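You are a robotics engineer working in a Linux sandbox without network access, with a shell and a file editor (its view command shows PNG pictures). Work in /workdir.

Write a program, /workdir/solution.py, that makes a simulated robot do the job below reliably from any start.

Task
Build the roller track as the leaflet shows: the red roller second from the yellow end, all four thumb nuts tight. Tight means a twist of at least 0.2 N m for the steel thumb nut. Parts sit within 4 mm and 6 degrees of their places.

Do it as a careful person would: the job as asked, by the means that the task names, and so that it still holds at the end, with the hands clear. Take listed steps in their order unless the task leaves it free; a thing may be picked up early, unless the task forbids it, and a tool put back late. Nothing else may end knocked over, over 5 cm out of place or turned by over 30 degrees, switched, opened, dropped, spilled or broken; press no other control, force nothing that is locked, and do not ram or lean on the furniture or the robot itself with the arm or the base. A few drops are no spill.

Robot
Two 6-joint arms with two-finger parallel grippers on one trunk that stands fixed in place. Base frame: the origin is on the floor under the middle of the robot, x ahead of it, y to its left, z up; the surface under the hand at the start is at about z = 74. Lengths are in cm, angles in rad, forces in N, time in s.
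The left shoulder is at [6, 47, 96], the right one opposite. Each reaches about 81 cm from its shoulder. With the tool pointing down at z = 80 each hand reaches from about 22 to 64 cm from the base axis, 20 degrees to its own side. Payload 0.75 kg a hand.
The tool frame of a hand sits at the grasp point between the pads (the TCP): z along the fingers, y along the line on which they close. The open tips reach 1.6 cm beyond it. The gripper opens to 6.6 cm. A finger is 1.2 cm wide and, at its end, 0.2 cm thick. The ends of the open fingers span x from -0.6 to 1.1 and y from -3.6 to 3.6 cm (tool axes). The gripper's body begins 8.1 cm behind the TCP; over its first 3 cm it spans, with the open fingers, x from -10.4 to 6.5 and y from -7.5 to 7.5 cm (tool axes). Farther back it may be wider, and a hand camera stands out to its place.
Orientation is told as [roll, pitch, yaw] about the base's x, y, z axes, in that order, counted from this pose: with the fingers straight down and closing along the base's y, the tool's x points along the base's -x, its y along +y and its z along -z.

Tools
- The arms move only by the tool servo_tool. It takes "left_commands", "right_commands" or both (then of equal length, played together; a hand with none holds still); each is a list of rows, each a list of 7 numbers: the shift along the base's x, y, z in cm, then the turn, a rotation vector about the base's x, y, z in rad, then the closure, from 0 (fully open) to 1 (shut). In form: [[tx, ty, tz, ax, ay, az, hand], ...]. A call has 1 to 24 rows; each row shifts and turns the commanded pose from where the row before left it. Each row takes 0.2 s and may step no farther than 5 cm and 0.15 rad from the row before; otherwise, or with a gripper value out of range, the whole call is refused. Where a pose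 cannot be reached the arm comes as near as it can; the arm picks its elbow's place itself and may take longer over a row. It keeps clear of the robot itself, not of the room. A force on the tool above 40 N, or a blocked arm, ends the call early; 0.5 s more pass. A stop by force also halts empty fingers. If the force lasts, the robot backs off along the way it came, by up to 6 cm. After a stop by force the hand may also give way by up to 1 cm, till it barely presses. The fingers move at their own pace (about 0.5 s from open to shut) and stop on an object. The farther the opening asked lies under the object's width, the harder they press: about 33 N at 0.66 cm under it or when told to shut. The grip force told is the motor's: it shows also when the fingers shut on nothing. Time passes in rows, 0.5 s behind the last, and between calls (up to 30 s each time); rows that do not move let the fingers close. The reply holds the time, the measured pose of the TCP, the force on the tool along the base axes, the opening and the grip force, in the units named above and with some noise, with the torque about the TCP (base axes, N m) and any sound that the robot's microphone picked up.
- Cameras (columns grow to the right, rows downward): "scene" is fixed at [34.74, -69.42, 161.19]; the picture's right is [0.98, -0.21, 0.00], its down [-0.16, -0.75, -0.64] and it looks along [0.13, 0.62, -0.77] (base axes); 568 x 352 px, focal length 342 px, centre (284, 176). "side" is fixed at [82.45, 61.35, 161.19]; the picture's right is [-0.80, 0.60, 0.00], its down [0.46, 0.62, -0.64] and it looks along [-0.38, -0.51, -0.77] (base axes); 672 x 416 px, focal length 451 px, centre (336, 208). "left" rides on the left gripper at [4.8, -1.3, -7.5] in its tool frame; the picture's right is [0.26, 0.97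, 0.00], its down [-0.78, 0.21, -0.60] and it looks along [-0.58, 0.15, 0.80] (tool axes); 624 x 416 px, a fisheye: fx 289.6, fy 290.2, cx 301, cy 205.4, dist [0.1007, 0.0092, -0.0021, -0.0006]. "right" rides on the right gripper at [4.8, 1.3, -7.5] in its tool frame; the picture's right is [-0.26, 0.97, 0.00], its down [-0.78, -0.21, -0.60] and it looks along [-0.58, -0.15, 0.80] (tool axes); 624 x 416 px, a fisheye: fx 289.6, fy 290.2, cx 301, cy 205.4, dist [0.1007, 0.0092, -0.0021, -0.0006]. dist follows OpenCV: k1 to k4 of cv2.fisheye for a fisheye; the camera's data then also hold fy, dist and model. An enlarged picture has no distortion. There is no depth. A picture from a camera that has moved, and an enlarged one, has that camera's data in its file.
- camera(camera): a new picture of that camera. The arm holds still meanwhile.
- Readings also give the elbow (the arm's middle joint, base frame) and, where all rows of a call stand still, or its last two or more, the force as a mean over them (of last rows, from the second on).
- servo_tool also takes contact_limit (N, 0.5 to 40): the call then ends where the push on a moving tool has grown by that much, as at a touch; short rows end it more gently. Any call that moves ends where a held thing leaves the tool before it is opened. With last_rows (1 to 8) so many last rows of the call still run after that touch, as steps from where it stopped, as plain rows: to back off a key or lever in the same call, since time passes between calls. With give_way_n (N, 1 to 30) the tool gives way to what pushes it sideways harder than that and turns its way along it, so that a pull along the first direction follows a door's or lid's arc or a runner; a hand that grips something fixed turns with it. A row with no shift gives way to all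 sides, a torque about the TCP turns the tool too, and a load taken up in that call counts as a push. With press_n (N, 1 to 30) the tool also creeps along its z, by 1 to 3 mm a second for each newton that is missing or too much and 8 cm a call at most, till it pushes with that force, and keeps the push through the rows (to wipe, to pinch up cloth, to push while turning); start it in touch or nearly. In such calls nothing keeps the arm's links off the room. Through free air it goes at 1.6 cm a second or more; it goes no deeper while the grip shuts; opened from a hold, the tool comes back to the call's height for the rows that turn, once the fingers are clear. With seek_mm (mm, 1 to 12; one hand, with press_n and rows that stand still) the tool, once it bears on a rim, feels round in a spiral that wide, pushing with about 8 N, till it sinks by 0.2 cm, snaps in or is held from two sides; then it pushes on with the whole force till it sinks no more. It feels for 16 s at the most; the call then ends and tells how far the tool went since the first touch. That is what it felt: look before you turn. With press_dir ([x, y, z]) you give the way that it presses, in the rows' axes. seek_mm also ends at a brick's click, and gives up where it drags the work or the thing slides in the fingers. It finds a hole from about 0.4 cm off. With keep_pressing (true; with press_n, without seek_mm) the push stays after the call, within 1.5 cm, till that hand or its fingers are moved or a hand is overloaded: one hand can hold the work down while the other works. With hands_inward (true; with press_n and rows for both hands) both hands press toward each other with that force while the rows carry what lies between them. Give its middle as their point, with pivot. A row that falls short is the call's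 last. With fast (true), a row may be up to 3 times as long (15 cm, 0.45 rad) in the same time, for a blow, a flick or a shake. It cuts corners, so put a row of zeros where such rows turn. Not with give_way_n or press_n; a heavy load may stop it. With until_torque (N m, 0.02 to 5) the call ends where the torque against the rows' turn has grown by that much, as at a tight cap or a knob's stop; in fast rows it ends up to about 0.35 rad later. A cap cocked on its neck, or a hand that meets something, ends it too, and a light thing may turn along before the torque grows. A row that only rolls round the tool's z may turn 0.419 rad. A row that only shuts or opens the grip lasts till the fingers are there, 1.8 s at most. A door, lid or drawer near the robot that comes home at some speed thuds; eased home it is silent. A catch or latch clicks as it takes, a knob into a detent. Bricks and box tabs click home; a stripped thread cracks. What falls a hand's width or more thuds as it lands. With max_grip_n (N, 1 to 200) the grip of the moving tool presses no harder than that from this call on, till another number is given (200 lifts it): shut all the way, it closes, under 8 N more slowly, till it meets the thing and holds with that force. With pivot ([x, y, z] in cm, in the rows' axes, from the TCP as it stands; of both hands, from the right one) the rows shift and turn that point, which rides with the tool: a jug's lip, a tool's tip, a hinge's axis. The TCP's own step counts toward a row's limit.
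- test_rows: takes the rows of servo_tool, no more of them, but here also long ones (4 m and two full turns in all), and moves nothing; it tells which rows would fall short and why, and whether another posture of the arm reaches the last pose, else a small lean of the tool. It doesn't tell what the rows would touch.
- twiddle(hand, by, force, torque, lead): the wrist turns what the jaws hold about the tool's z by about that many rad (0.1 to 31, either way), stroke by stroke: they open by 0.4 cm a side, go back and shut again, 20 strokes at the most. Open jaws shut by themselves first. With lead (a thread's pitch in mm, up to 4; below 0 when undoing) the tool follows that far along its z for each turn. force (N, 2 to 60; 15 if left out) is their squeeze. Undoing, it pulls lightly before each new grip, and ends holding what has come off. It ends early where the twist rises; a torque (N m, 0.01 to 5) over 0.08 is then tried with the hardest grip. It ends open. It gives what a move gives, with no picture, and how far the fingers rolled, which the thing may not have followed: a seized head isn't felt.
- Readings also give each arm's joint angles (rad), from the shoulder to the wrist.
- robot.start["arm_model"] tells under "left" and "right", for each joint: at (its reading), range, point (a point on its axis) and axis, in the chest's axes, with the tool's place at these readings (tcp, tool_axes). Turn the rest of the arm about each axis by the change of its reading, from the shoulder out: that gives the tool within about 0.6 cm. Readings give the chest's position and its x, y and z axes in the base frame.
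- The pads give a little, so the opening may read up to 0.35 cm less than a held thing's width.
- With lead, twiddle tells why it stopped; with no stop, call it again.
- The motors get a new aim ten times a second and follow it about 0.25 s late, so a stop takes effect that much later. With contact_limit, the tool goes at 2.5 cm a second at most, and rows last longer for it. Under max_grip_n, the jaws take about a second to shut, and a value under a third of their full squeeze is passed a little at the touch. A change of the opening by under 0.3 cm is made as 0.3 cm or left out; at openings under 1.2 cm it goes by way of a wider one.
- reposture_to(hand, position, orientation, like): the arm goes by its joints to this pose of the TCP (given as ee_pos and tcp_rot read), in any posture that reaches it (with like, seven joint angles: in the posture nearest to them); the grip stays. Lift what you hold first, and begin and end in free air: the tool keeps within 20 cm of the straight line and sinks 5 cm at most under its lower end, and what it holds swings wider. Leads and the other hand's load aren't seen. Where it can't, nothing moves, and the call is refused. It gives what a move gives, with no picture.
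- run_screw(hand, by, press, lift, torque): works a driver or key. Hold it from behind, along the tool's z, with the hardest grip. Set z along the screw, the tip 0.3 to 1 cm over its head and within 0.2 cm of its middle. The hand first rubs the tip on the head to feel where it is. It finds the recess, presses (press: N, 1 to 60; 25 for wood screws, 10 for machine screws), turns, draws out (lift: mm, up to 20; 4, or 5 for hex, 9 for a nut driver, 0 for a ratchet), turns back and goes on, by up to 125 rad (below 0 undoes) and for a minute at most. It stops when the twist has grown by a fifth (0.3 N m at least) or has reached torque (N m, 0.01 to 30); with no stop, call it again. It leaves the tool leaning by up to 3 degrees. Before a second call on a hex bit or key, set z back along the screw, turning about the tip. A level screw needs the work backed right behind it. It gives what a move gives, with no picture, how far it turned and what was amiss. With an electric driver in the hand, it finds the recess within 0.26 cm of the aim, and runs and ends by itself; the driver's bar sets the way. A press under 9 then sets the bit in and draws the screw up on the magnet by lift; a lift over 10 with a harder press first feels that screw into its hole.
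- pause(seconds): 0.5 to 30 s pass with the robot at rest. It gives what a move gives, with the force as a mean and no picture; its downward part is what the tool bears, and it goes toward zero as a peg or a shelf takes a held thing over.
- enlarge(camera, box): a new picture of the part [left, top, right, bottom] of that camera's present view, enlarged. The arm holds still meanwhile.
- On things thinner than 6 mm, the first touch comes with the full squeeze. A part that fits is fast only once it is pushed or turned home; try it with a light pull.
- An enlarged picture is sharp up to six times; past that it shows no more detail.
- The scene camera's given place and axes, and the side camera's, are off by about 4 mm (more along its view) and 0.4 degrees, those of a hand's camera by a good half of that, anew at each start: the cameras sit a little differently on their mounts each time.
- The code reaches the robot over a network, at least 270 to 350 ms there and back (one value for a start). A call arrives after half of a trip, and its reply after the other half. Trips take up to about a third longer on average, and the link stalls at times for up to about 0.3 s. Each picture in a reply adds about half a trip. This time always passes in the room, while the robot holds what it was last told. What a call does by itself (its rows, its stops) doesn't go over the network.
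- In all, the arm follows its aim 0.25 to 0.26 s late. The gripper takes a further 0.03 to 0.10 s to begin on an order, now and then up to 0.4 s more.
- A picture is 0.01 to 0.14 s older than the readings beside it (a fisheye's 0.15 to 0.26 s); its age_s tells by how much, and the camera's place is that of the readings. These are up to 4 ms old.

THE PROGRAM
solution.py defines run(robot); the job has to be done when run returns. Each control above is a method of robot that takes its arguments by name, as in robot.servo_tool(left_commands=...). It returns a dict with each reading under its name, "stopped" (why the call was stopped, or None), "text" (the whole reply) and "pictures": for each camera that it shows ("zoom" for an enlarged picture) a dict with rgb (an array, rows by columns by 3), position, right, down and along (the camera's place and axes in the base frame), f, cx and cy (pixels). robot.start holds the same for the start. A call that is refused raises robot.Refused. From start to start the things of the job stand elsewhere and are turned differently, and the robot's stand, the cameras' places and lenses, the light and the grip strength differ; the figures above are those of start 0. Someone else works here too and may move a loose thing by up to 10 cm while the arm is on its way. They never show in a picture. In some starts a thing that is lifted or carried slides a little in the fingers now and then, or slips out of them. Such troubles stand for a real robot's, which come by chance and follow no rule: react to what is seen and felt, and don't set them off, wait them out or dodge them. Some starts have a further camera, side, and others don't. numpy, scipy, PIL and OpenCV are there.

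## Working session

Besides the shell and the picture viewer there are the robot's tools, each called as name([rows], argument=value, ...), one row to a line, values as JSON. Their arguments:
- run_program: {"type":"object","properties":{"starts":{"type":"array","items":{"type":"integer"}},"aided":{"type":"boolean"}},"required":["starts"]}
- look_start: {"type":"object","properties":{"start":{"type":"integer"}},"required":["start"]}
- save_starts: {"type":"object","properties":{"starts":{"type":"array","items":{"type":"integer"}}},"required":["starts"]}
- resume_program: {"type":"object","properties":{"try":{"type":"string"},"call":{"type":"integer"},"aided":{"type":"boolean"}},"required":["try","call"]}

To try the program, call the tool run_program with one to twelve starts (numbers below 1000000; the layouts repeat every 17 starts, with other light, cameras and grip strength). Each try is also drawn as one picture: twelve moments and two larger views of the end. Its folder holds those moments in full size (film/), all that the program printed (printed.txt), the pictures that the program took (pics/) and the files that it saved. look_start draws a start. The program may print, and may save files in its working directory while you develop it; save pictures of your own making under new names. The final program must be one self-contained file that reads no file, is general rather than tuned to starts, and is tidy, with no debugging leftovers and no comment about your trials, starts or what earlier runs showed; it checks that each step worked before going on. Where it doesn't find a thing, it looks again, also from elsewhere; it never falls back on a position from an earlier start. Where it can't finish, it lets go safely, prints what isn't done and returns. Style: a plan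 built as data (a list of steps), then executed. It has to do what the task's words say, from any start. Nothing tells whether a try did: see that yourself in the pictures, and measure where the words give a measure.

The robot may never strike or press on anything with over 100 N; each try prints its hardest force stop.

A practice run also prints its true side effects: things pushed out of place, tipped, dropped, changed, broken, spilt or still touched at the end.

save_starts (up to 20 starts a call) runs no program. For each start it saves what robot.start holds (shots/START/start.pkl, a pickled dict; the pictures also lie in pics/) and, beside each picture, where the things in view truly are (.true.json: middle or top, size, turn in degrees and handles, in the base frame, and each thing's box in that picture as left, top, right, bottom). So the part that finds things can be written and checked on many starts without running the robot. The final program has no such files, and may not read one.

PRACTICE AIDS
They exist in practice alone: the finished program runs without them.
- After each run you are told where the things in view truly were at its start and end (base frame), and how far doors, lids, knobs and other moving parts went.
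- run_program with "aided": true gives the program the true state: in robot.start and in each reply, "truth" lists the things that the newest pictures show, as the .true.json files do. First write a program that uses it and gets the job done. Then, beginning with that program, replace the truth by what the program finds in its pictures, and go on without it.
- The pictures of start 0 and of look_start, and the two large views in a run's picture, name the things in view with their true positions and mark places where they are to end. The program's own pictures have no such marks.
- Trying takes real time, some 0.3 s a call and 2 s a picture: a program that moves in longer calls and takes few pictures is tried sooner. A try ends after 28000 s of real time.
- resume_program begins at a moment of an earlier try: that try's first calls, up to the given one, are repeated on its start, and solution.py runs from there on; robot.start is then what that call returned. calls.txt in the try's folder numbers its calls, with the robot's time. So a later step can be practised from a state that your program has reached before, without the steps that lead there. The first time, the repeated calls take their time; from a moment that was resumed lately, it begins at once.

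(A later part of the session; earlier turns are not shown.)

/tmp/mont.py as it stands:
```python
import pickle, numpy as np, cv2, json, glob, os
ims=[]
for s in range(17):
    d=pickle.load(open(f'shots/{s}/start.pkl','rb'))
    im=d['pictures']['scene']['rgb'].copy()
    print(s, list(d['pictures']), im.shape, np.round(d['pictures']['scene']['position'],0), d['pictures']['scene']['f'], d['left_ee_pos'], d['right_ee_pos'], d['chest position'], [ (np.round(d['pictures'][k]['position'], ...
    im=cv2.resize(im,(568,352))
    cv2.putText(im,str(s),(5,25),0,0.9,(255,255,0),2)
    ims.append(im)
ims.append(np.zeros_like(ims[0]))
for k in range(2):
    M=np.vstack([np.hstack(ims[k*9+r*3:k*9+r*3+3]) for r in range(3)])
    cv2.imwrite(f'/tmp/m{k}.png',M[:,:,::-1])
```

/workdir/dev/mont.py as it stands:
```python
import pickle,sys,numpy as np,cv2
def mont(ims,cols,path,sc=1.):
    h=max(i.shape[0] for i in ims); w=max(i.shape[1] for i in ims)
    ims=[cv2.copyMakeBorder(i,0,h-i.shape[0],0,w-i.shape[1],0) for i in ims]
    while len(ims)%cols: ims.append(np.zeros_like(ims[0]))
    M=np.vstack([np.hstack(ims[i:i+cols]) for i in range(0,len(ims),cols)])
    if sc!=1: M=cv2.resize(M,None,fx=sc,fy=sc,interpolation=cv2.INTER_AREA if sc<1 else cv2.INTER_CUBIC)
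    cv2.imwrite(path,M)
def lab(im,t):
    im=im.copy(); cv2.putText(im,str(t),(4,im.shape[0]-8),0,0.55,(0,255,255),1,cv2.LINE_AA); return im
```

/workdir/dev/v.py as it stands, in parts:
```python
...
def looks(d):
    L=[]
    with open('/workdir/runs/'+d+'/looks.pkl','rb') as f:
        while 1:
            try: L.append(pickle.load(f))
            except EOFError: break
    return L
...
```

```bash
cd /workdir/dev; cat src/d_arm.py; sed -n 1,70p src/c_vision.py; cat mk.sh; cat x0.py; cat e5.py | head -30
```

```text
# ---------------------------------------------------------------- arms

SHOULDER = {hand: np.array([6.0, 47.0 * SIDE[hand], 96.0]) for hand in HANDS}
UPPER_ARM, FOREARM, HAND_LENGTH = np.array([5.955, 0, 30.0]), 30.0, 19.97
JOINT_LOW = np.array([-1.7, -1.7, 0.48, -1.5, 0.35, -2.9])
JOINT_HIGH = np.array([1.7, 1.18, 3.0, 1.5, 2.15, 2.9])
# How far the command of each joint must lead before friction lets the joint follow.
SLACK = np.array([0.002, 0.014, 0.006, 0.003, 0.004, 0.003])


class Trouble(Exception):
    """A step did not work out."""


def forward(hand, joints):
    """The tool's pose at these joint angles."""
    spin, placed = -SIDE[hand] * Z, pose(SHOULDER[hand])
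    links = (0 * Z, UPPER_ARM, FOREARM * Z, 0 * Z, 0 * Z, HAND_LENGTH * Z)
    for axis, angle, link in zip((spin, Y, Y, spin, Y, spin), joints, links):
        turn = rotation(axis * angle)
        placed = placed @ pose(turn @ link, turn)
    return placed


def backward(hand, tool):
    """The joint angles, elbow up, for a pose of the tool; out of reach, those of the stretched arm."""
    wrist = tool[:3, 3] - HAND_LENGTH * tool[:3, 2] - SHOULDER[hand]
    upper, far = np.linalg.norm(UPPER_ARM), np.linalg.norm(wrist)
    waist, slope = np.arctan2(wrist[1], wrist[0]), np.arccos(wrist[2] / far)
    shoulder = slope - np.arccos(min(1, (upper ** 2 + far ** 2 - FOREARM ** 2) / (2 * upper * far)))
    forearm = slope + np.arccos(min(1, (FOREARM ** 2 + far ** 2 - upper ** 2) / (2 * FOREARM * far)))
    shoulder -= np.arctan2(UPPER_ARM[0], UPPER_ARM[2])
    rest = (rotation(waist * Z) @ rotation(forearm * Y)).T @ tool[:3, :3]
    spin = -SIDE[hand]
    return np.array([spin * waist, shoulder, forearm - shoulder, spin * np.arctan2(rest[1, 2], rest[0, 2]),
                     np.arccos(np.clip(rest[2, 2], -1, 1)), spin * np.arctan2(rest[2, 1], -rest[2, 0])])


def keeps_posture(path):
    """Tells whether the wrist can follow these joint angles without flipping over."""
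    path = np.reshape(path, (-1, 6))
    return np.all(path[:, 4] > 0.2) and np.all(np.abs(np.diff(path, axis=0)) < 1.0)


def within_reach(hand, tool):
    """The pose, drawn in toward the shoulder if the arm would be stretched."""
    wrist = tool[:3, 3] - HAND_LENGTH * tool[:3, 2] - SHOULDER[hand]
    excess = np.linalg.norm(wrist[:2]) - np.sqrt(59.7 ** 2 - wrist[2] ** 2)
    return shifted(tool, -max(excess, 0) * unit(wrist * (1, 1, 0)))


def leaned(hand, tool):
    """The pose, with the hand leaning back toward the shoulder as far as the arm's length asks."""
    axis = np.cross(unit((tool[:3, 3] - SHOULDER[hand]) * (1, 1, 0)), Z)
    for lean in np.arange(0, 0.9, 0.03):
        result = pose(tool[:3, 3], rotation(axis * lean) @ tool[:3, :3])
        if np.linalg.norm(result[:3, 3] - HAND_LENGTH * result[:3, 2] - SHOULDER[hand]) < 58.5:
            break
    return within_reach(hand, result)


def upright_tool(position, yaw=0.0, pitch=0.0):
    return pose(position, rotation(yaw * Z) @ rotation(pitch * Y) @ DOWN)


def read_tool(reply, hand):
    return pose(reply[hand + "_ee_pos"], Rotation.from_euler("xyz", reply[hand + "_tcp_rot"]).as_matrix() @ DOWN)


def eased(count):
    """The shares of a way after each row, for a move of about so many rows that begins and ends gently."""
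    lengths = np.ones(int(np.ceil(count))) if count < 1.3 else np.r_[0.4, np.ones(int(np.ceil(count - 0.7))), 0.35]
    return np.cumsum(lengths) / max(lengths.sum(), 1)


class Calibration:
    """A Kalman filter over the frame's place and each arm's errors: joint zeros, stand and camera mount."""

    ARM = {"left": slice(0, 18), "right": slice(18, 36)}
    FRAME = slice(36, 39)

    def __init__(self, start):
        self.nominal_mount = {hand: inverse(read_tool(start, hand)) @ Picture(start["pictures"][hand]).camera
                              for hand in HANDS}
        self.state = np.zeros(39)
        sizes = np.r_[0.04, 0.008, 0.008, 0.07, 0.04, 0.06, [0.25] * 3, [0.003] * 3, [0.2] * 3, [0.004] * 3]
        self.covariance = np.diag(np.r_[sizes, sizes, 1, 1, 0.03] ** 2)
        for hand in HANDS:
            # The errors of the joints turn the hand, but leave its fingertips within some millimetres.
            joints = backward(hand, read_tool(start, hand))
            self.correct(self.slopes(lambda: self.tool(hand, joints))[:3], np.zeros(3), np.eye(3) / 0.9 ** 2)

    def stand(self, hand):
        shoulder = pose(SHOULDER[hand])
        return shoulder @ from_twist(self.state[self.ARM[hand]][6:12]) @ inverse(shoulder)

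    def tool(self, hand, joints):
        """Where the tool truly is when the joints read so."""
        return self.stand(hand) @ forward(hand, joints + self.state[self.ARM[hand]][:6])

    def joints(self, hand, tool):
        return backward(hand, inverse(self.stand(hand)) @ tool) - self.state[self.ARM[hand]][:6]

    def mount(self, hand):
        return self.nominal_mount[hand] @ from_twist(self.state[self.ARM[hand]][12:])

    def camera(self, hand, joints):
        return self.tool(hand, joints) @ self.mount(hand)

    def frame(self):
        return flat(*self.state[self.FRAME])

    def put_frame(self, placed, shift, turn):
        self.state[self.FRAME] = *placed[:2, 3], heading(placed)
        self.covariance[self.FRAME] = self.covariance[:, self.FRAME] = 0
        self.loosen_frame(shift, turn)

    def loosen_frame(self, shift, turn):
        self.covariance[self.FRAME, self.FRAME] += np.diag([shift, shift, turn]) ** 2

    def slopes(self, locate):
        """How a pose that follows from the state moves with it, in the pose's own axes."""
        back, result = inverse(locate()), np.zeros((6, len(self.state)))
        for index in range(len(self.state)):
            self.state[index] += 1e-5
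            change = back @ locate()
            self.state[index] -= 1e-5
            result[:, index] = np.r_[change[:3, 3], change[2, 1], change[0, 2], change[1, 0]] / 1e-5
        return result

    def looseness(self, locate):
        slopes = self.slopes(locate)
        return slopes @ self.covariance @ slopes.T

    def correct(self, slopes, surprise, information):
        shared = self.covariance @ slopes.T
        gain = shared @ information @ np.linalg.inv(np.eye(len(surprise)) + slopes @ shared @ information)
        self.state += gain @ surprise
        self.covariance -= gain @ shared.T
        self.covariance = (self.covariance + self.covariance.T) / 2

    def observe(self, locate, fit):
        """Takes in a fit of the body whose pose in the camera's axes `locate` predicts."""
        unmodelled = spread(0.035, 0.002, inverse(fit.placed))
        information = fit.information @ np.linalg.inv(np.eye(6) + unmodelled @ fit.information)
        state, covariance = self.state.copy(), self.covariance.copy()
        for _ in range(3):
            slopes = self.slopes(locate)
            surprise = to_twist(inverse(locate()) @ fit.placed) + slopes @ (self.state - state)
            self.state, self.covariance = state.copy(), covariance.copy()
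            self.correct(slopes, surprise, information)


class Arm:
    """One arm: its readings, its commanded joint angles, and how far these lead the readings against friction."""

    def __init__(self, rig, hand):
        self.rig, self.hand = rig, hand
        self.command, self.lead = self.joints, np.zeros(6)
        self.closure = 0.0

    @property
    def joints(self):
        return backward(self.hand, read_tool(self.rig.reply, self.hand))

    @property
    def tool(self):
        return self.rig.calibration.tool(self.hand, self.joints)

    @property
    def opening(self):
        return self.rig.reply[self.hand + "_grip_width"]

    def line(self, start, goal, step):
        """Joint angles, row by row, along a straight line."""
        length, turn = np.linalg.norm(np.reshape(to_twist(inverse(start) @ goal), (2, 3)), axis=1)
        return [self.rig.calibration.joints(self.hand, between(start, goal, share))
                for share in eased(max(length / step, turn / 0.1))]

    def arc(self, start, goal, step, lever, bulge=0.0):
        """Poses, row by row, along an arc round the shoulder; what the hand holds stays level."""
        ends = [self.rig.calibration.joints(self.hand, tool) for tool in (start, goal)]
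        turn = goal[:3, :3] @ start[:3, :3].T
        yaw = np.arctan2(turn[1, 0] - turn[0, 1], turn[0, 0] + turn[1, 1])
        by_joints = -SIDE[self.hand] * (ends[1] - ends[0]) @ (1, 0, 0, 0, 0, -1)
        yaw = by_joints + wrapped(yaw - by_joints)
        tilt = rotation_vector(rotation(-yaw * Z) @ turn)
        first, last = (np.array([np.hypot(x, y), np.arctan2(y, x), z])
                       for x, y, z in (start[:3, 3] - SHOULDER[self.hand], goal[:3, 3] - SHOULDER[self.hand]))
        length = np.linalg.norm(np.abs(last - first) * (1, max(first[0], last[0]), 1) + 2.5 * abs(bulge) * X)
        tools = []
        for share in eased(max(length, np.linalg.norm(tilt + yaw * Z) * lever) / step):
            radius, bearing, height = first + share * (last - first) + bulge * np.sin(np.pi * share) * X
            tool = pose(SHOULDER[self.hand] + (radius * np.cos(bearing), radius * np.sin(bearing), height),
                        rotation(share * yaw * Z) @ rotation(share * tilt) @ start[:3, :3])
            tools.append(within_reach(self.hand, tool))
        return tools

    def through(self, tools):
        return [self.rig.calibration.joints(self.hand, within_reach(self.hand, tool)) for tool in tools]

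    def route(self, goal, height, step=4.0):
        """Joint angles that lead up to a safe height, across, and down to a pose."""
        start = self.tool
        up, over = (within_reach(self.hand, shifted(tool, max(height - tool[2, 3], 0) * Z)) for tool in (start, goal))
        across = self.through(self.arc(up, over, step, step / 0.135))
        if not keeps_posture(across):
            across = list(np.linspace(*self.through([up, over]), 40))
        return self.line(start, up, 2.5) + across + self.line(over, goal, 2.5)

    def commands(self, path):
        """The joint angles with their leads, from the present ones on, that bring the arm along a path."""
        if not keeps_posture(path):
            raise Trouble("the wrist cannot go that way")
        result, before, lead = [self.joints + self.lead], self.joints, np.clip(self.lead, -SLACK, SLACK)
        for joints in path:
            moves = np.abs(joints - before) > (0.0003, 0.0006, 0.001, 0.0012, 0.0015, 0.0015)
            lead = np.where(moves, np.sign(joints - before) * SLACK, lead)
            before = np.where(moves, joints, before)
            result.append(before + lead)
        return result

    def rows(self, commands):
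        poses, rows = [forward(self.hand, self.command + joints - commands[0]) for joints in commands], []
        for before, after in zip(poses, poses[1:]):
            row = np.r_[after[:3, 3] - before[:3, 3], rotation_vector(after[:3, :3] @ before[:3, :3].T)]
            parts = int(max(np.linalg.norm(row[:3]) / 4.9, np.linalg.norm(row[3:]) / 0.148)) + 1
            rows += [[*(row / parts).tolist(), self.closure]] * parts
        return rows

    def still(self, count=1):
        return [[0.0] * 6 + [self.closure]] * count

    def follow(self, path, touching=False):
        self.rig.play({self: self.commands(path)}, touching)

    def move(self, goal, step=2.0, touching=False):
        self.follow(self.line(self.tool, goal, step), touching)

    def settle(self, goal, tolerance, lever=4.0, tries=4):
        """Moves on until the fingertips, and what lies a lever's length from them, are level with a pose."""
        for _ in range(tries):
            tool = self.tool
            turn = rotation_vector(tool[:3, :3] @ goal[:3, :3].T)
            if np.linalg.norm(np.r_[(tool - goal)[:3, 3] * (1, 1, 0.5), lever * turn * (0.3, 0.3, 1)]) < tolerance:
                break
            self.move(goal)

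    def order_opening(self, opening):
        """The fingers go to this opening with the next move."""
        self.closure = float(np.clip(1 - opening / FULL_OPENING, 0, 1))

    def open_to(self, opening):
        self.order_opening(opening)
        self.rig.play({self: [self.joints + self.lead]}, touching=True)

    def relax(self):
        """Takes the lead out of the command, so that friction alone holds the joints where they are."""
        self.rig.play({self: [self.joints + self.lead, self.joints]})

    def fix_command(self):
        """Commands the present pose afresh, so that it is known exactly. The hand must be in free air."""
        tool = forward(self.hand, self.command)
        self.command = backward(self.hand, tool)
        self.rig.call("reposture_to", hand=self.hand, position=tool[:3, 3].tolist(),
                      orientation=Rotation.from_matrix(tool[:3, :3] @ DOWN).as_euler("xyz").tolist(),
                      like=np.insert(self.command, 2, 0).tolist())

    def roll(self, angle, step=0.4, rest=0, **stop):
        """Sets the fingers as ordered, then turns the wrist alone to an angle that grows clockwise."""
        turn = angle + SIDE[self.hand] * self.command[5]
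        count = int(abs(turn) / step) + 1
        row = [0.0, 0.0, 0.0, *(forward(self.hand, self.command)[:3, 2] * turn / count).tolist(), self.closure]
        rows = self.still() + [row] * count + self.still(rest)
        stopped = self.rig.call("servo_tool", **{self.hand + "_commands": rows}, **stop)["stopped"]
        self.command[5], self.lead[5] = -SIDE[self.hand] * angle, 0
        if stopped:
            self.command, self.lead = self.joints, np.zeros(6)
        return stopped

    def look(self):
        """A picture of the hand's camera, with its true place."""
        picture = Picture(self.rig.call("camera", camera=self.hand)["pictures"][self.hand])
        picture.mask_fingers(self.rig.calibration.mount(self.hand), self.opening, 0.03)
        picture.hand, picture.joints, picture.fits = self.hand, self.joints, []
        return picture


class Rig:
    """The robot with both arms."""

    def __init__(self, robot):
        self.robot, self.reply = robot, robot.start
        self.calibration = Calibration(robot.start)
        self.arms = {hand: Arm(self, hand) for hand in HANDS}

    def call(self, tool, **arguments):
        try:
            reply = getattr(self.robot, tool)(**arguments)
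        except self.robot.Refused as refusal:
            raise Trouble(f"a call was refused: {refusal}") from refusal
        if "left_ee_pos" in reply:
            self.reply = reply
        return reply

    def move(self, goals, step):
        """Moves the arms together, each along a straight line."""
        self.play({arm: arm.commands(arm.line(arm.tool, goal, step)) for arm, goal in goals.items()})

    def play(self, commands, touching=False):
        """Plays commanded joint angles on one arm or both. In touch, what the arm lags is kept as its strain."""
        rows = {arm: arm.rows(joints) for arm, joints in commands.items()}
        count = max(1, *map(len, rows.values()))
        rows = {arm.hand + "_commands": own + arm.still(count - len(own)) for arm, own in rows.items()}
        for first in range(0, count, 24):
            stopped = self.call("servo_tool", **{key: own[first:first + 24] for key, own in rows.items()})["stopped"]
            if stopped:
                self.break_off(commands, f"a move was stopped: {stopped}")
        for arm, joints in commands.items():
            arm.command, arm.lead = arm.command + joints[-1] - joints[0], wrapped(joints[-1] - arm.joints)
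            if not touching:
                arm.lead = np.clip(arm.lead, -SLACK, SLACK)
        if any(np.abs(arm.command - arm.joints).max() > 0.2 for arm in commands):
            self.break_off(commands, "an arm has not followed its way")

    @staticmethod
    def break_off(arms, reason):
        for arm in arms:
            arm.command, arm.lead = arm.joints, np.zeros(6)
        raise Trouble(reason)


# ---------------------------------------------------------------- pictures

# Two convex pieces round one finger, in the tool's axes, with y counted from its pad.
FINGER = (np.array([(0.9, 0, 1.75), (-0.35, 0, 1.85), (0.9, 0.2, 1.75), (-0.35, 0.2, 1.85), (2.1, 0, -3.8),
                    (2.1, 2.3, -3.8), (-2.0, 0, -4.6), (-2.0, 2.3, -4.6)]),
          np.array([(2.1, 0, -3.8), (2.1, 2.4, -3.8), (2.9, 0, -4.7), (2.9, 2.5, -4.7), (2.8, 0, -5.8),
                    (2.8, 2.7, -5.8), (2.1, 0, -7.3), (2.1, 2.7, -7.3), (-2.0, 0, -4.6), (-2.0, 2.7, -4.6),
                    (-2.0, 0.6, -7.5), (-2.0, 2.7, -7.5)]))


class Picture:
    """A picture with its lens. `camera` is where it was taken from, as far as that is known."""

    def __init__(self, shot):
        self.lens = {key: value for key, value in shot.items() if key != "rgb"}
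        self.fisheye = shot.get("model") == "fisheye"
        self.rgb = cv2.GaussianBlur(shot["rgb"].astype(np.float32), (0, 0), 0.6)
        self.size = np.array(self.rgb.shape[1::-1])
        self.focal = np.array([shot["f"], shot.get("fy", shot["f"])])
        self.centre = np.array([shot["cx"], shot["cy"]])
        axes = Rotation.from_matrix(np.array([shot["right"], shot["down"], shot["along"]]).T).as_matrix()
        self.camera = pose(shot["position"], axes)
        self.blind = np.zeros(self.rgb.shape[:2], np.uint8)

    def project(self, points):
        """The pixels of points that are given in the camera's axes."""
        if not self.fisheye:
            return points[..., :2] / np.maximum(points[..., 2:], 0.05) * self.focal + self.centre
        radius = np.maximum(np.hypot(points[..., 0], points[..., 1]), 1e-9)
        angle = np.minimum(np.arctan2(radius, points[..., 2]), 1.5)
        bent = angle * np.polyval([*self.lens["dist"][::-1], 1], angle ** 2)
        return points[..., :2] * (bent / radius)[..., None] * self.focal + self.centre

    def shows(self, pixels, margin=3):
        inside = np.all((pixels >= margin) & (pixels < self.size - margin - 1), axis=-1)
        cells = np.clip(pixels, 0, self.size - 1).astype(int)
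        return inside & (self.blind[cells[..., 1], cells[..., 0]] == 0)

    def sample(self, pixels, method=cv2.INTER_LINEAR):
        return cv2.remap(self.rgb, pixels.astype(np.float32), None, method, borderMode=cv2.BORDER_REPLICATE)

    def edge_score(self, pixels, across, cue, blur):
        """For each row of pixels, how well the picture's slopes there suit edges of these directions and cues."""
        smooth = cv2.GaussianBlur(np.log(self.rgb + 12), (0, 0), blur) * np.float32(blur)
        pixels = pixels.astype(np.float32)
        fall = 0
        for axis in (0, 1):
            slope = cv2.Sobel(smooth, -1, 1 - axis, axis, scale=-0.3) * (self.blind == 0)[..., None]
            fall = fall + cv2.remap(slope, pixels, None, cv2.INTER_LINEAR) * across[:, axis, None].astype(np.float32)
        suits = np.where(cue.any(axis=1), np.einsum("dpc,pc->dp", fall, cue.astype(np.float32)),
                         np.linalg.norm(fall, axis=2) / 3.5)
        return np.clip(suits, -0.1, 0.25).mean(axis=1)

    def unmasked(self):
        result = copy(self)
        result.blind = np.zeros_like(self.blind)
        return result

    def mask(self, corners):
        """Blinds the picture to a convex body, whose corners are given in the camera's axes."""
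        pixels = self.project(np.linspace(corners[:, None], corners[None], 5).reshape(-1, 3))
        cv2.fillConvexPoly(self.blind, cv2.convexHull(np.clip(pixels, -5000, 5000).round().astype(np.int32)), 1)

    def without(self, boxes, placed):
        """The picture, blind to some boxes of a body whose pose is given in the camera's axes."""
        result = copy(self)
        result.blind = self.blind.copy()
        for low, high in boxes:
#!/bin/bash
# mk.sh [state.pkl] [test.py]
cd /workdir/dev; cat src/*.py x0.py $2 > ../solution.py
if [ -n "$1" ]; then python - $1 >> ../solution.py <<'P'
import sys,base64
print("def BLOB():\n    import base64\n    return base64.b64decode(%r)"%base64.b64encode(open(sys.argv[1],'rb').read()).decode())
P
fi
python -c "import ast;ast.parse(open('../solution.py').read())"


import pickle, time, os, json, traceback
np.set_printoptions(precision=1,suppress=True,linewidth=200)
STATE={}
def report(*a):
    with open('report.txt','a') as f: print('%4d %6.1f'%(STATE.get('calls',0),STATE['rig'].reply['time_s']) if 'rig' in STATE else '',*a,file=f)
    if a[0]=='STEP' and 'builder' in STATE and 'calls' in STATE: save_state(STATE['builder'],a[1])
_call=Rig.call
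def call2(self,tool,**k):
    STATE['rig']=self
    r=_call(self,tool,**k); self.last=r; STATE['calls']=STATE.get('calls',0)+1
    extra=[l for l in r['text'].split('\n') if l and not l.startswith(('left_','right_','chest','time','stops so far','left joints allow','right joints allow'))]
    if extra and tool not in('camera','enlarge'): report('NOTE',' | '.join(extra))
    return r
Rig.call=call2
_look=Arm.look
def flush():
    if 'pic' in STATE:
        p,meta=STATE.pop('pic'); meta['fits']=[(Outline(p,s,T,o).pixels.astype(np.float32),T) for s,T,o in p.fits]
        with open('looks.pkl','ab') as f: pickle.dump(meta,f)
def look2(self):
    flush(); p=_look(self); c=self.rig.calibration; shot=dict(self.rig.last['pictures'][self.hand]); b=STATE.get('builder')
    shot['rgb']=cv2.imencode('.png',shot['rgb'])[1]
    STATE['pic']=p,dict(call=STATE['calls'],hand=self.hand,shot=shot,joints=p.joints,camera=c.camera(self.hand,p.joints),mount=c.mount(self.hand),opening=self.opening,truth=self.rig.last.get('truth'),frame=c.frame(),cal=(c.state.copy(),c.covariance.copy()),parts=[(q.kind.name,b.bench.place_of(q),q.held,q.mounted) for q in b.bench.parts] if b else [])
    return p
Arm.look=look2
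def save_state(b,tag):
    S=dict(cal=b.calibration.__dict__,calibrated=b.calibrated,arms={h:(a.lead,a.closure,a.command) for h,a in b.rig.arms.items()},bench={k:v for k,v in b.bench.__dict__.items() if k not in('parts','calibration')},parts=[{**p.__dict__,'kind':p.kind.name,'holder':p.holder and p.holder.hand} for p in b.bench.parts],unsure=b.unsure and b.bench.parts.index(b.unsure),doubts=b.doubts,calls=STATE['calls'],reply={k:v for k,v in b.rig.reply.items() if k!='pictures'},tag=tag)
    import zlib
    open(f'state_{STATE["calls"]:04d}.pkl','wb').write(zlib.compress(pickle.dumps(S)))
def load_state(robot,blob):
    import zlib
    S=pickle.loads(zlib.decompress(blob)); b=Builder.__new__(Builder); c=Calibration.__new__(Calibration); c.__dict__=S['cal']
    b.calibration=c; b.calibrated=S['calibrated']; b.rig=Rig.__new__(Rig); b.rig.robot=robot; b.rig.reply=S['reply']; b.rig.calibration=c; b.rig.arms={h:Arm(b.rig,h) for h in HANDS}
    for h,a in b.rig.arms.items(): a.lead,a.closure,a.command=S['arms'][h]
    b.bench=Bench(c); b.bench.__dict__.update(S['bench'])
    for p,q in zip(b.bench.parts,S['parts']): p.__dict__.update({**q,'kind':p.kind,'holder':b.rig.arms.get(q['holder'])})
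    b.unsure=None if S.get('unsure') is None else b.bench.parts[S['unsure']]; b.doubts=S.get('doubts',[])
    STATE.update(calls=S['calls'],builder=b,rig=b.rig,tag=S['tag']); return b
_init=Builder.__init__
def init2(self,robot): _init(self,robot); STATE['builder']=self
Builder.__init__=init2
_run=run
def run(robot):
    t0=time.time()
    try:
        if 'BLOB' in globals():
            b=load_state(robot,BLOB()); plan=build_plan(b); i=[s.title for s in plan].index(STATE['tag']) if STATE['tag'] not in('free the hands','x') else None
            if 'test' in globals(): test(b)
            else:
                f=work_through(plan[i:]) if i is not None else 1
                work_through([Step("free the hands", b.free_hands)])
                if f: print(execute(plan,b))
        else: _run(robot)
    except Exception: report(traceback.format_exc()); print(traceback.format_exc()[-600:])
    flush(); print('end real %.0f cpu %.0f calls %d'%(time.time()-t0,time.process_time(),STATE.get('calls',0)))
_roll=Arm.roll
def roll2(self,angle,step=0.4,rest=0,**stop):
    r=_roll(self,angle,step,rest,**stop); R=self.rig.reply
    with open('rolls.txt','a') as f: print(STATE['calls'],self.hand,rest,self.closure,'%.4f %.4f'%(angle,wrapped(angle+SIDE[self.hand]*self.joints[5])),R[self.hand+'_ft_torque'][2],self.opening,R[self.hand+'_gripper_force'],int(bool(r)),file=f)
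    return r
Arm.roll=roll2
import glob
def any_sub(old,new):
    hits=[f for f in sorted(glob.glob('/workdir/dev/src/*.py')) if old in open(f).read()]
    assert len(hits)==1,(old,hits)
    t=open(hits[0]).read(); assert t.count(old)==1,(old,t.count(old))
    open(hits[0],'w').write(t.replace(old,new))
```

```bash
cd /workdir/dev; ls ../runs | tr '\n' ' ' | cut -c1-3000; echo; cat fk.py | head -20; grep -l "TROUBLE.*nut" ../runs/*/report.txt | head -50; cat z8.py
```

```text
001_start0 003_start10 004_start10 004_start27 004_start44 005_start101 005_start102 005_start103 005_start104 005_start105 005_start106 005_start107 005_start108 005_start109 005_start110 005_start111 005_start112 006_start0 006_start105 006_start109 007_start0 007_start109 008_start0 009_start0 009_start105 009_start109 010_start0 010_start105 010_start109 011_start105 012_start105 013_start105 014_start109 015_start105 016_start105 017_start201 017_start202 017_start203 017_start204 018_start202 018_start204 019_start202 019_start204 020_start201 020_start202 020_start203 020_start204 021_start307 021_start308 021_start309 021_start310 021_start311 021_start312 021_start313 021_start314 021_start315 021_start316 021_start317 021_start318 022_start404 022_start405 022_start406 022_start407 022_start408 022_start409 022_start410 022_start411 022_start412 022_start413 022_start414 022_start415 023_start416 023_start417 023_start418 023_start419 023_start420 023_start421 023_start422 023_start423 023_start424 023_start425 023_start426 023_start427 024_start1000 024_start1001 024_start1002 024_start1003 024_start1004 024_start1005 024_start1006 024_start1007 024_start1008 024_start1009 024_start1010 024_start1011 027_start1000 027_start1004 027_start1005 027_start1006 027_start430 027_start431 027_start432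 027_start433 027_start434 027_start435 027_start436 027_start437 028_start430 028_start431 028_start432 028_start433 028_start434 028_start435 028_start436 028_start437 029_start440 029_start441 029_start442 029_start443 029_start444 029_start445 029_start446 029_start447 029_start448 029_start449 029_start450 029_start451 030_start442 031_start449 032_start2000 032_start2001 032_start2002 032_start2003 032_start2004 032_start2005 032_start2006 032_start2007 032_start2008 032_start2009 032_start2010 032_start2011 034_start2010 035_start2010 036_start2002 036_start2009 036_start2010 037_start2002 

# fake robot that replays the pictures of an unaided run (valid as long as the program looks in the same order)
from ld import *
import ld,json
def rep(*a): print(*a)
ld.report=rep
class Fake:
    class Refused(Exception): pass
    def __init__(s,run):
        n=int(run.split('start')[1]); s.start=pickle.load(open(f'/workdir/shots/{n}/start.pkl','rb')); s.reply=dict(s.start)
        s.files=[f for f in sorted(glob.glob(f'/workdir/runs/{run}/pics/*.png'),key=lambda f:int(f.split('/')[-1].split('_')[0])) if '/000_' not in f]
        s.mount={h:inverse(read_tool(s.start,h))@Picture(s.start['pictures'][h]).camera for h in HANDS}; s.pics=[]
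    def move(s,**k): return {**s.reply,'stopped':None}
    servo_tool=reposture_to=move
    def camera(s,camera):
        f=s.files.pop(0); assert camera in f,(f,camera); shot=json.load(open(f[:-4]+'.json')); shot['rgb']=cv2.imread(f)[:,:,::-1].copy()
        T=Picture(shot).camera@inverse(s.mount[camera]); s.reply={**s.reply,camera+'_ee_pos':T[:3,3],camera+'_tcp_rot':Rotation.from_matrix(T[:3,:3]@DOWN).as_euler('xyz')}
        return {**s.reply,'pictures':{camera:shot},'stopped':None}
def showmap(w):
    H=np.maximum(w.bench.heights(),w.bench.ground); im=cv2.applyColorMap((np.clip((H-74)/8,0,1)**.5*255).astype(np.uint8),2); im[w.bench.table==0]//=3
    return im[::-1,::-1].copy()
../runs/010_start109/report.txt
../runs/017_start202/report.txt
../runs/017_start204/report.txt
../runs/021_start307/report.txt
../runs/021_start308/report.txt
../runs/021_start309/report.txt
../runs/021_start311/report.txt
../runs/021_start312/report.txt
../runs/021_start313/report.txt
../runs/021_start314/report.txt
../runs/021_start315/report.txt
../runs/021_start316/report.txt
../runs/021_start317/report.txt
../runs/021_start318/report.txt
../runs/022_start405/report.txt
../runs/022_start408/report.txt
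../runs/022_start411/report.txt
../runs/023_start416/report.txt
../runs/023_start417/report.txt
../runs/023_start422/report.txt
../runs/023_start424/report.txt
../runs/023_start426/report.txt
../runs/027_start431/report.txt
../runs/027_start432/report.txt
../runs/027_start435/report.txt
../runs/027_start437/report.txt
../runs/029_start440/report.txt
../runs/029_start441/report.txt
../runs/029_start443/report.txt
../runs/029_start444/report.txt
../runs/029_start446/report.txt
../runs/029_start448/report.txt
../runs/029_start451/report.txt
../runs/035_start2010/report.txt
from fk import *
import ld,zlib
ld.Rig.play=lambda *a,**k:None
def make(run,state,first):
    f=Fake(run); b=Builder(f); S=pickle.loads(zlib.decompress(open(state,'rb').read()))
    b.calibration.__dict__=S['cal']; b.bench.__dict__.update(S['bench']); b.calibrated=True
    f.files=[x for x in f.files if int(x.split('/')[-1].split('_')[0])>=first]
    return b,f
if __name__=='__main__':
    b,f=make('032_start2002','old/s2002.pkl',1153)
    b.calibration.put_frame(flat(38.8,1.8,-np.pi/2),0.4,0.01); b.bench.lane[:]=0
    for p in b.bench.parts:
        if p.kind is not NUT: p.mounted=True
        elif np.linalg.norm(b.bench.seat_of(p)[:2,3]-(30.1,11.8))<2: p.mounted=p.tight=True
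    b.doubts.append(np.array([40,22.]))
    P=[b.rig.arms[h].look() for h in ['left']*6+['right']*6]
    b.find_frame(P)
    b.examine=lambda p:None
    b.take_stock(P)
    x,y=FRAME_LENGTH+0.2,FRAME_OUTER+0.2
    ov=b.overview(P,[((-x,-y,0),(x,y,STUD_TOP))])
    ims=[ov.share('grey',TABLE+1.42),ov.share('table',TABLE+1.42),ov.share('dark',TABLE+1.42),ov.candidates(NUT)[0]]
    cv2.imwrite('/tmp/v.png',np.vstack([cv2.resize((np.clip(i,0,1)*255).astype(np.uint8)[20:190,100:480][::-1,::-1],None,fx=2,fy=2) for i in ims[:2]+ims[3:]]))
```

```bash
cd /workdir/dev; cat > z10.py <<'E'
from fk import *
from v import looks
import glob,pickle
out=[]
for d in sorted(glob.glob('../runs/02[1-9]_*/looks.pkl')+glob.glob('../runs/03[7]_*/looks.pkl')):
    run=d.split('/')[-2]
    try: L=list(looks(run))
    except Exception as e: print(run,e); continue
    if not L or not any(m['truth'] for m in L): continue
    i=0; n=0
    while i+12<=len(L):
        W=L[i:i+12]
        if [m['hand'] for m in W]==['left']*6+['right']*6 and all(m['camera'][2,3]>100 for m in W):
            nuts={}
            for m in W:
                for t in m['truth'] or []:
                    if 'nut' in t['name']: nuts[t['name']+str(np.round(t.get('middle',t.get('top'))[:2]))]=t
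            mounted=sum(p[3] for p in W[0]['parts'])
            if mounted>=8:
                print(run,W[0]['call'],mounted,[(np.round(t.get('middle',t.get('top')),1).tolist(),t['size']) for t in nuts.values() if t.get('middle',t.get('top'))[2]<81])
                out.append((run,[m['call'] for m in W],list(nuts.values())))
            i+=12
        else: i+=1
pickle.dump(out,open('/tmp/late.pkl','wb')); print(len(out))
E
timeout 550 python z10.py 2>&1 | cut -c1-260 | tail -60
```

```text
Traceback (most recent call last):
  File "/workdir/dev/z10.py", line 17, in <module>
    if 'nut' in t['name']: nuts[t['name']+str(np.round(t.get('middle',t.get('top'))[:2]))]=t
                                                       ~~~~~~~~~~~~~~~~~~~~~~~~~~~~^^^^
TypeError: 'NoneType' object is not subscriptable
```

```bash
cd /workdir/dev; python - <<'E'
from fk import *
from v import looks
L=list(looks('037_start2002'))
print([t for t in L[-3]['truth'] if 'nut' in t['name']][:2])
E
cat v.py | head -20
```

```text
[{'name': 'steel thumb nut', 'centre': [38.5, 20.1, 74.7], 'size': [2.5, 2.5, 1.5], 'yaw': -24.0, 'tilt': 180, 'foot_top_z': [74.0, 75.5]}, {'name': 'steel thumb nut', 'centre': [30.1, 11.8, 81.7], 'size': [2.5, 2.5, 1.5], 'yaw': 40.0, 'tilt': 0, 'foot_top_z': [81.0, 82.5]}]
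# usage: v.py run_dir call[,call..] [cols] [scale] [crop]
import sys,pickle,cv2,numpy as np
from mont import *
def looks(d):
    L=[]
    with open('/workdir/runs/'+d+'/looks.pkl','rb') as f:
        while 1:
            try: L.append(pickle.load(f))
            except EOFError: break
    return L
if __name__=='__main__':
    ims=[]; sc=float(sys.argv[3]) if len(sys.argv)>3 else 1; crop=eval(sys.argv[4]) if len(sys.argv)>4 else None
    for spec in sys.argv[1].split('+'):
      d,cs=spec.split(':'); L={m['call']:m for m in looks(d)}
      for c in cs.split(','):
        raw=c.endswith('r'); m=L[int(c.rstrip('r'))]; im=cv2.imdecode(m['shot']['rgb'],1)[:,:,::-1]; im=cv2.resize(im,None,fx=sc,fy=sc,interpolation=cv2.INTER_CUBIC)
        for (px,T),col in zip([] if raw else m['fits'],[(255,0,255),(0,255,0),(255,255,0),(0,0,255)]*20):
            for u in px: cv2.circle(im,tuple(np.round(((u+.5)*sc-.5)*16).astype(int)),9,col,-1,cv2.LINE_AA,4)
        if crop: im=im[int(crop[1]*sc):int(crop[3]*sc),int(crop[0]*sc):int(crop[2]*sc)].copy()
        cv2.putText(im,d[-3:]+':'+c,(4,14),0,.5,(0,255,255),1); ims.append(im)
```

```bash
cd /workdir/dev; sed -i "s/t.get('middle',t.get('top'))/t['centre']/g; s/t\['size'\])/t['tilt'])/" z10.py; timeout 550 python z10.py 2>&1 | cut -c1-200 | tail -70
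```

```text
021_start313 502 8 [([37.8, 42.0, 74.7], 0), ([36.2, -35.4, 74.7], 0), ([37.5, 30.1, 74.7], 0), ([35.2, -26.1, 74.7], 0)]
021_start313 606 10 [([37.8, 42.0, 74.7], 0), ([36.2, -35.4, 74.7], 0), ([37.1, 30.6, 74.7], 0), ([35.2, -26.1, 74.7], 0)]
021_start313 983 13 [([34.2, -26.5, 75.3], 90)]
021_start313 1008 13 [([34.2, -26.5, 75.3], 90)]
021_start314 643 11 [([37.8, 30.6, 74.7], 0), ([37.8, -24.8, 74.7], 0), ([42.4, -34.9, 74.7], 0)]
021_start314 692 11 [([37.8, 30.6, 74.7], 0), ([37.8, -24.8, 74.7], 0), ([42.4, -34.9, 74.7], 0)]
021_start314 746 12 [([37.8, -24.8, 74.7], 0), ([42.4, -34.9, 74.7], 0)]
021_start314 779 12 [([37.8, -24.8, 74.7], 0), ([42.4, -34.9, 74.7], 0)]
021_start314 812 12 [([37.8, -24.8, 74.7], 0), ([42.4, -34.9, 74.7], 0)]
021_start314 845 12 [([37.8, -24.8, 74.7], 0), ([42.4, -34.9, 74.7], 0)]
021_start315 681 11 [([30.6, -38.2, 74.7], 0), ([37.3, -32.8, 74.7], 0)]
021_start315 721 11 [([30.6, -38.2, 74.7], 0), ([37.3, -32.8, 74.7], 0)]
021_start315 763 11 [([30.6, -38.2, 74.7], 0), ([37.3, -32.8, 74.7], 0)]
021_start315 805 11 [([30.6, -38.2, 74.7], 0), ([37.3, -32.8, 74.7], 0)]
021_start316 546 10 [([32.3, 30.8, 74.7], 0), ([41.4, -41.0, 74.7], 0), ([39.6, -31.8, 74.7], 0), ([34.2, -49.4, 74.7], 0)]
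021_start316 887 13 [([30.0, -50.2, 74.7], 180)]
021_start316 1107 13 []
021_start316 1132 13 []
021_start316 1181 13 []
021_start316 1206 13 []
021_start316 1256 13 []
021_start316 1281 13 []
021_start316 1322 13 []
021_start316 1347 13 []
021_start316 1396 13 []
021_start316 1421 13 []
021_start317 856 12 [([34.4, -26.4, 74.7], 0), ([47.6, -29.1, 74.7], 0)]
021_start317 895 12 [([34.4, -26.4, 74.7], 0), ([46.6, -27.8, 74.7], 0)]
021_start317 969 12 [([34.4, -26.4, 74.7], 0), ([44.5, -31.7, 74.7], 180)]
021_start317 1109 12 [([34.4, -26.4, 74.7], 0), ([47.0, -29.2, 74.7], 0)]
021_start318 544 10 [([33.8, 27.0, 74.7], 180), ([40.1, -37.4, 74.7], 0), ([36.1, 28.3, 74.7], 0), ([51.4, -47.7, 74.7], 0)]
021_start318 801 11 [([40.1, -37.4, 74.7], 0), ([36.1, 28.3, 74.7], 0), ([51.4, -47.7, 74.7], 0)]
021_start318 1034 11 [([40.1, -37.4, 74.7], 0), ([36.1, 28.3, 74.7], 0), ([51.4, -47.7, 74.7], 0)]
021_start318 1267 11 [([40.1, -37.4, 74.7], 0), ([36.1, 28.3, 74.7], 0), ([51.4, -47.7, 74.7], 0)]
021_start318 1507 11 [([40.1, -37.4, 74.7], 0), ([36.1, 28.3, 74.7], 0), ([51.4, -47.7, 74.7], 0)]
022_start408 649 9 [([35.3, -27.3, 74.7], 0), ([44.4, 28.8, 74.7], 0), ([49.0, 22.8, 74.7], 0), ([32.9, -40.5, 74.7], 0)]
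022_start408 999 13 [([34.8, -27.7, 74.7], 0)]
022_start411 778 13 [([35.9, 47.9, 74.7], 0)]
023_start416 587 11 [([37.6, 21.6, 74.7], 0), ([37.8, -24.8, 74.7], 0), ([42.4, -34.9, 74.7], 0)]
023_start417 554 10 [([34.4, 41.0, 74.7], 0), ([30.6, -38.2, 74.7], 0), ([38.1, 23.1, 74.7], 0), ([37.3, -32.8, 74.7], 0)]
023_start417 740 12 [([30.6, -38.2, 74.7], 0), ([33.2, -20.0, 74.7], 180)]
023_start417 844 13 [([33.2, -20.0, 74.7], 180)]
023_start417 1004 13 [([39.5, -26.3, 75.2], 90)]
023_start417 1036 13 [([39.5, -26.3, 75.2], 90)]
023_start417 1192 13 [([38.0, -25.5, 75.2], 90)]
023_start417 1219 13 [([38.0, -25.5, 75.2], 90)]
023_start417 1376 13 [([43.4, -23.4, 75.2], 90)]
023_start422 703 12 [([47.1, -33.6, 74.7], 0), ([57.9, -37.0, 74.7], 0)]
023_start424 640 11 [([34.5, -32.8, 74.7], 0), ([44.8, 41.1, 75.3], 90), ([34.5, -42.4, 74.7], 0)]
023_start424 672 11 [([34.5, -32.8, 74.7], 0), ([44.8, 41.1, 75.3], 90), ([34.5, -42.4, 74.7], 0)]
023_start424 749 11 [([34.5, -32.8, 74.7], 0), ([45.4, 41.6, 74.7], 0), ([34.5, -42.4, 74.7], 0)]
023_start426 759 13 [([39.8, -40.0, 74.7], 0)]
027_start431 667 11 [([38.6, -34.8, 74.7], 0), ([37.9, 42.1, 74.7], 0), ([49.8, -45.1, 74.7], 0)]
027_start435 493 10 [([36.0, 31.7, 74.7], 0), ([41.4, -41.0, 74.7], 0), ([39.6, -31.8, 74.7], 0), ([34.2, -49.4, 74.7], 0)]
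027_start437 839 10 [([42.3, 28.2, 74.7], 0), ([40.1, -37.4, 74.7], 0), ([32.4, 30.3, 74.7], 0), ([51.4, -47.7, 74.7], 0)]
029_start440 960 13 [([45.2, -24.1, 74.7], 0)]
029_start441 954 12 [([29.0, -18.4, 74.7], 180), ([34.5, -42.4, 74.7], 0)]
029_start441 1007 12 [([29.0, -18.4, 74.7], 180), ([34.5, -42.4, 74.7], 0)]
029_start441 1039 12 [([29.0, -18.4, 74.7], 180), ([34.5, -42.4, 74.7], 0)]
029_start444 731 8 [([30.1, 32.9, 74.7], 0), ([51.0, -34.0, 74.7], 0), ([38.0, 46.4, 74.7], 0), ([38.9, -19.8, 74.7], 0)]
029_start444 899 11 [([51.0, -34.0, 74.7], 0), ([44.6, 42.9, 74.7], 0), ([38.9, -19.8, 74.7], 0)]
029_start445 577 9 [([29.7, 34.7, 74.7], 0), ([31.0, -37.4, 74.7], 0), ([36.0, 46.4, 74.7], 0), ([53.6, -44.2, 74.7], 0)]
029_start447 697 9 [([39.3, 25.3, 74.7], 0), ([31.8, -35.7, 74.7], 0), ([42.2, 20.9, 74.7], 0), ([37.5, -33.2, 74.7], 0)]
029_start447 729 9 [([39.3, 25.3, 74.7], 0), ([31.8, -35.7, 74.7], 0), ([42.2, 20.9, 74.7], 0), ([37.5, -33.2, 74.7], 0)]
029_start447 801 9 [([39.3, 25.3, 74.7], 0), ([31.8, -35.7, 74.7], 0), ([42.2, 20.9, 74.7], 0), ([37.5, -33.2, 74.7], 0)]
029_start449 720 9 [([31.8, 27.0, 74.7], 0), ([36.2, -35.4, 74.7], 0), ([58.9, 49.4, 74.7], 0), ([35.2, -26.1, 74.7], 0)]
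029_start451 656 10 [([37.9, 42.5, 74.7], 0), ([30.6, -38.2, 74.7], 0), ([36.8, 19.5, 74.7], 0), ([37.3, -32.8, 74.7], 0)]
037_start2002 71 11 [([38.5, 20.1, 74.7], 180), ([37.1, -8.3, 79.0], 31), ([51.8, -25.8, 75.7], 34)]
037_start2002 96 11 [([38.5, 20.1, 74.7], 180), ([37.1, -8.3, 79.0], 31), ([51.8, -25.8, 75.7], 34)]
83
```

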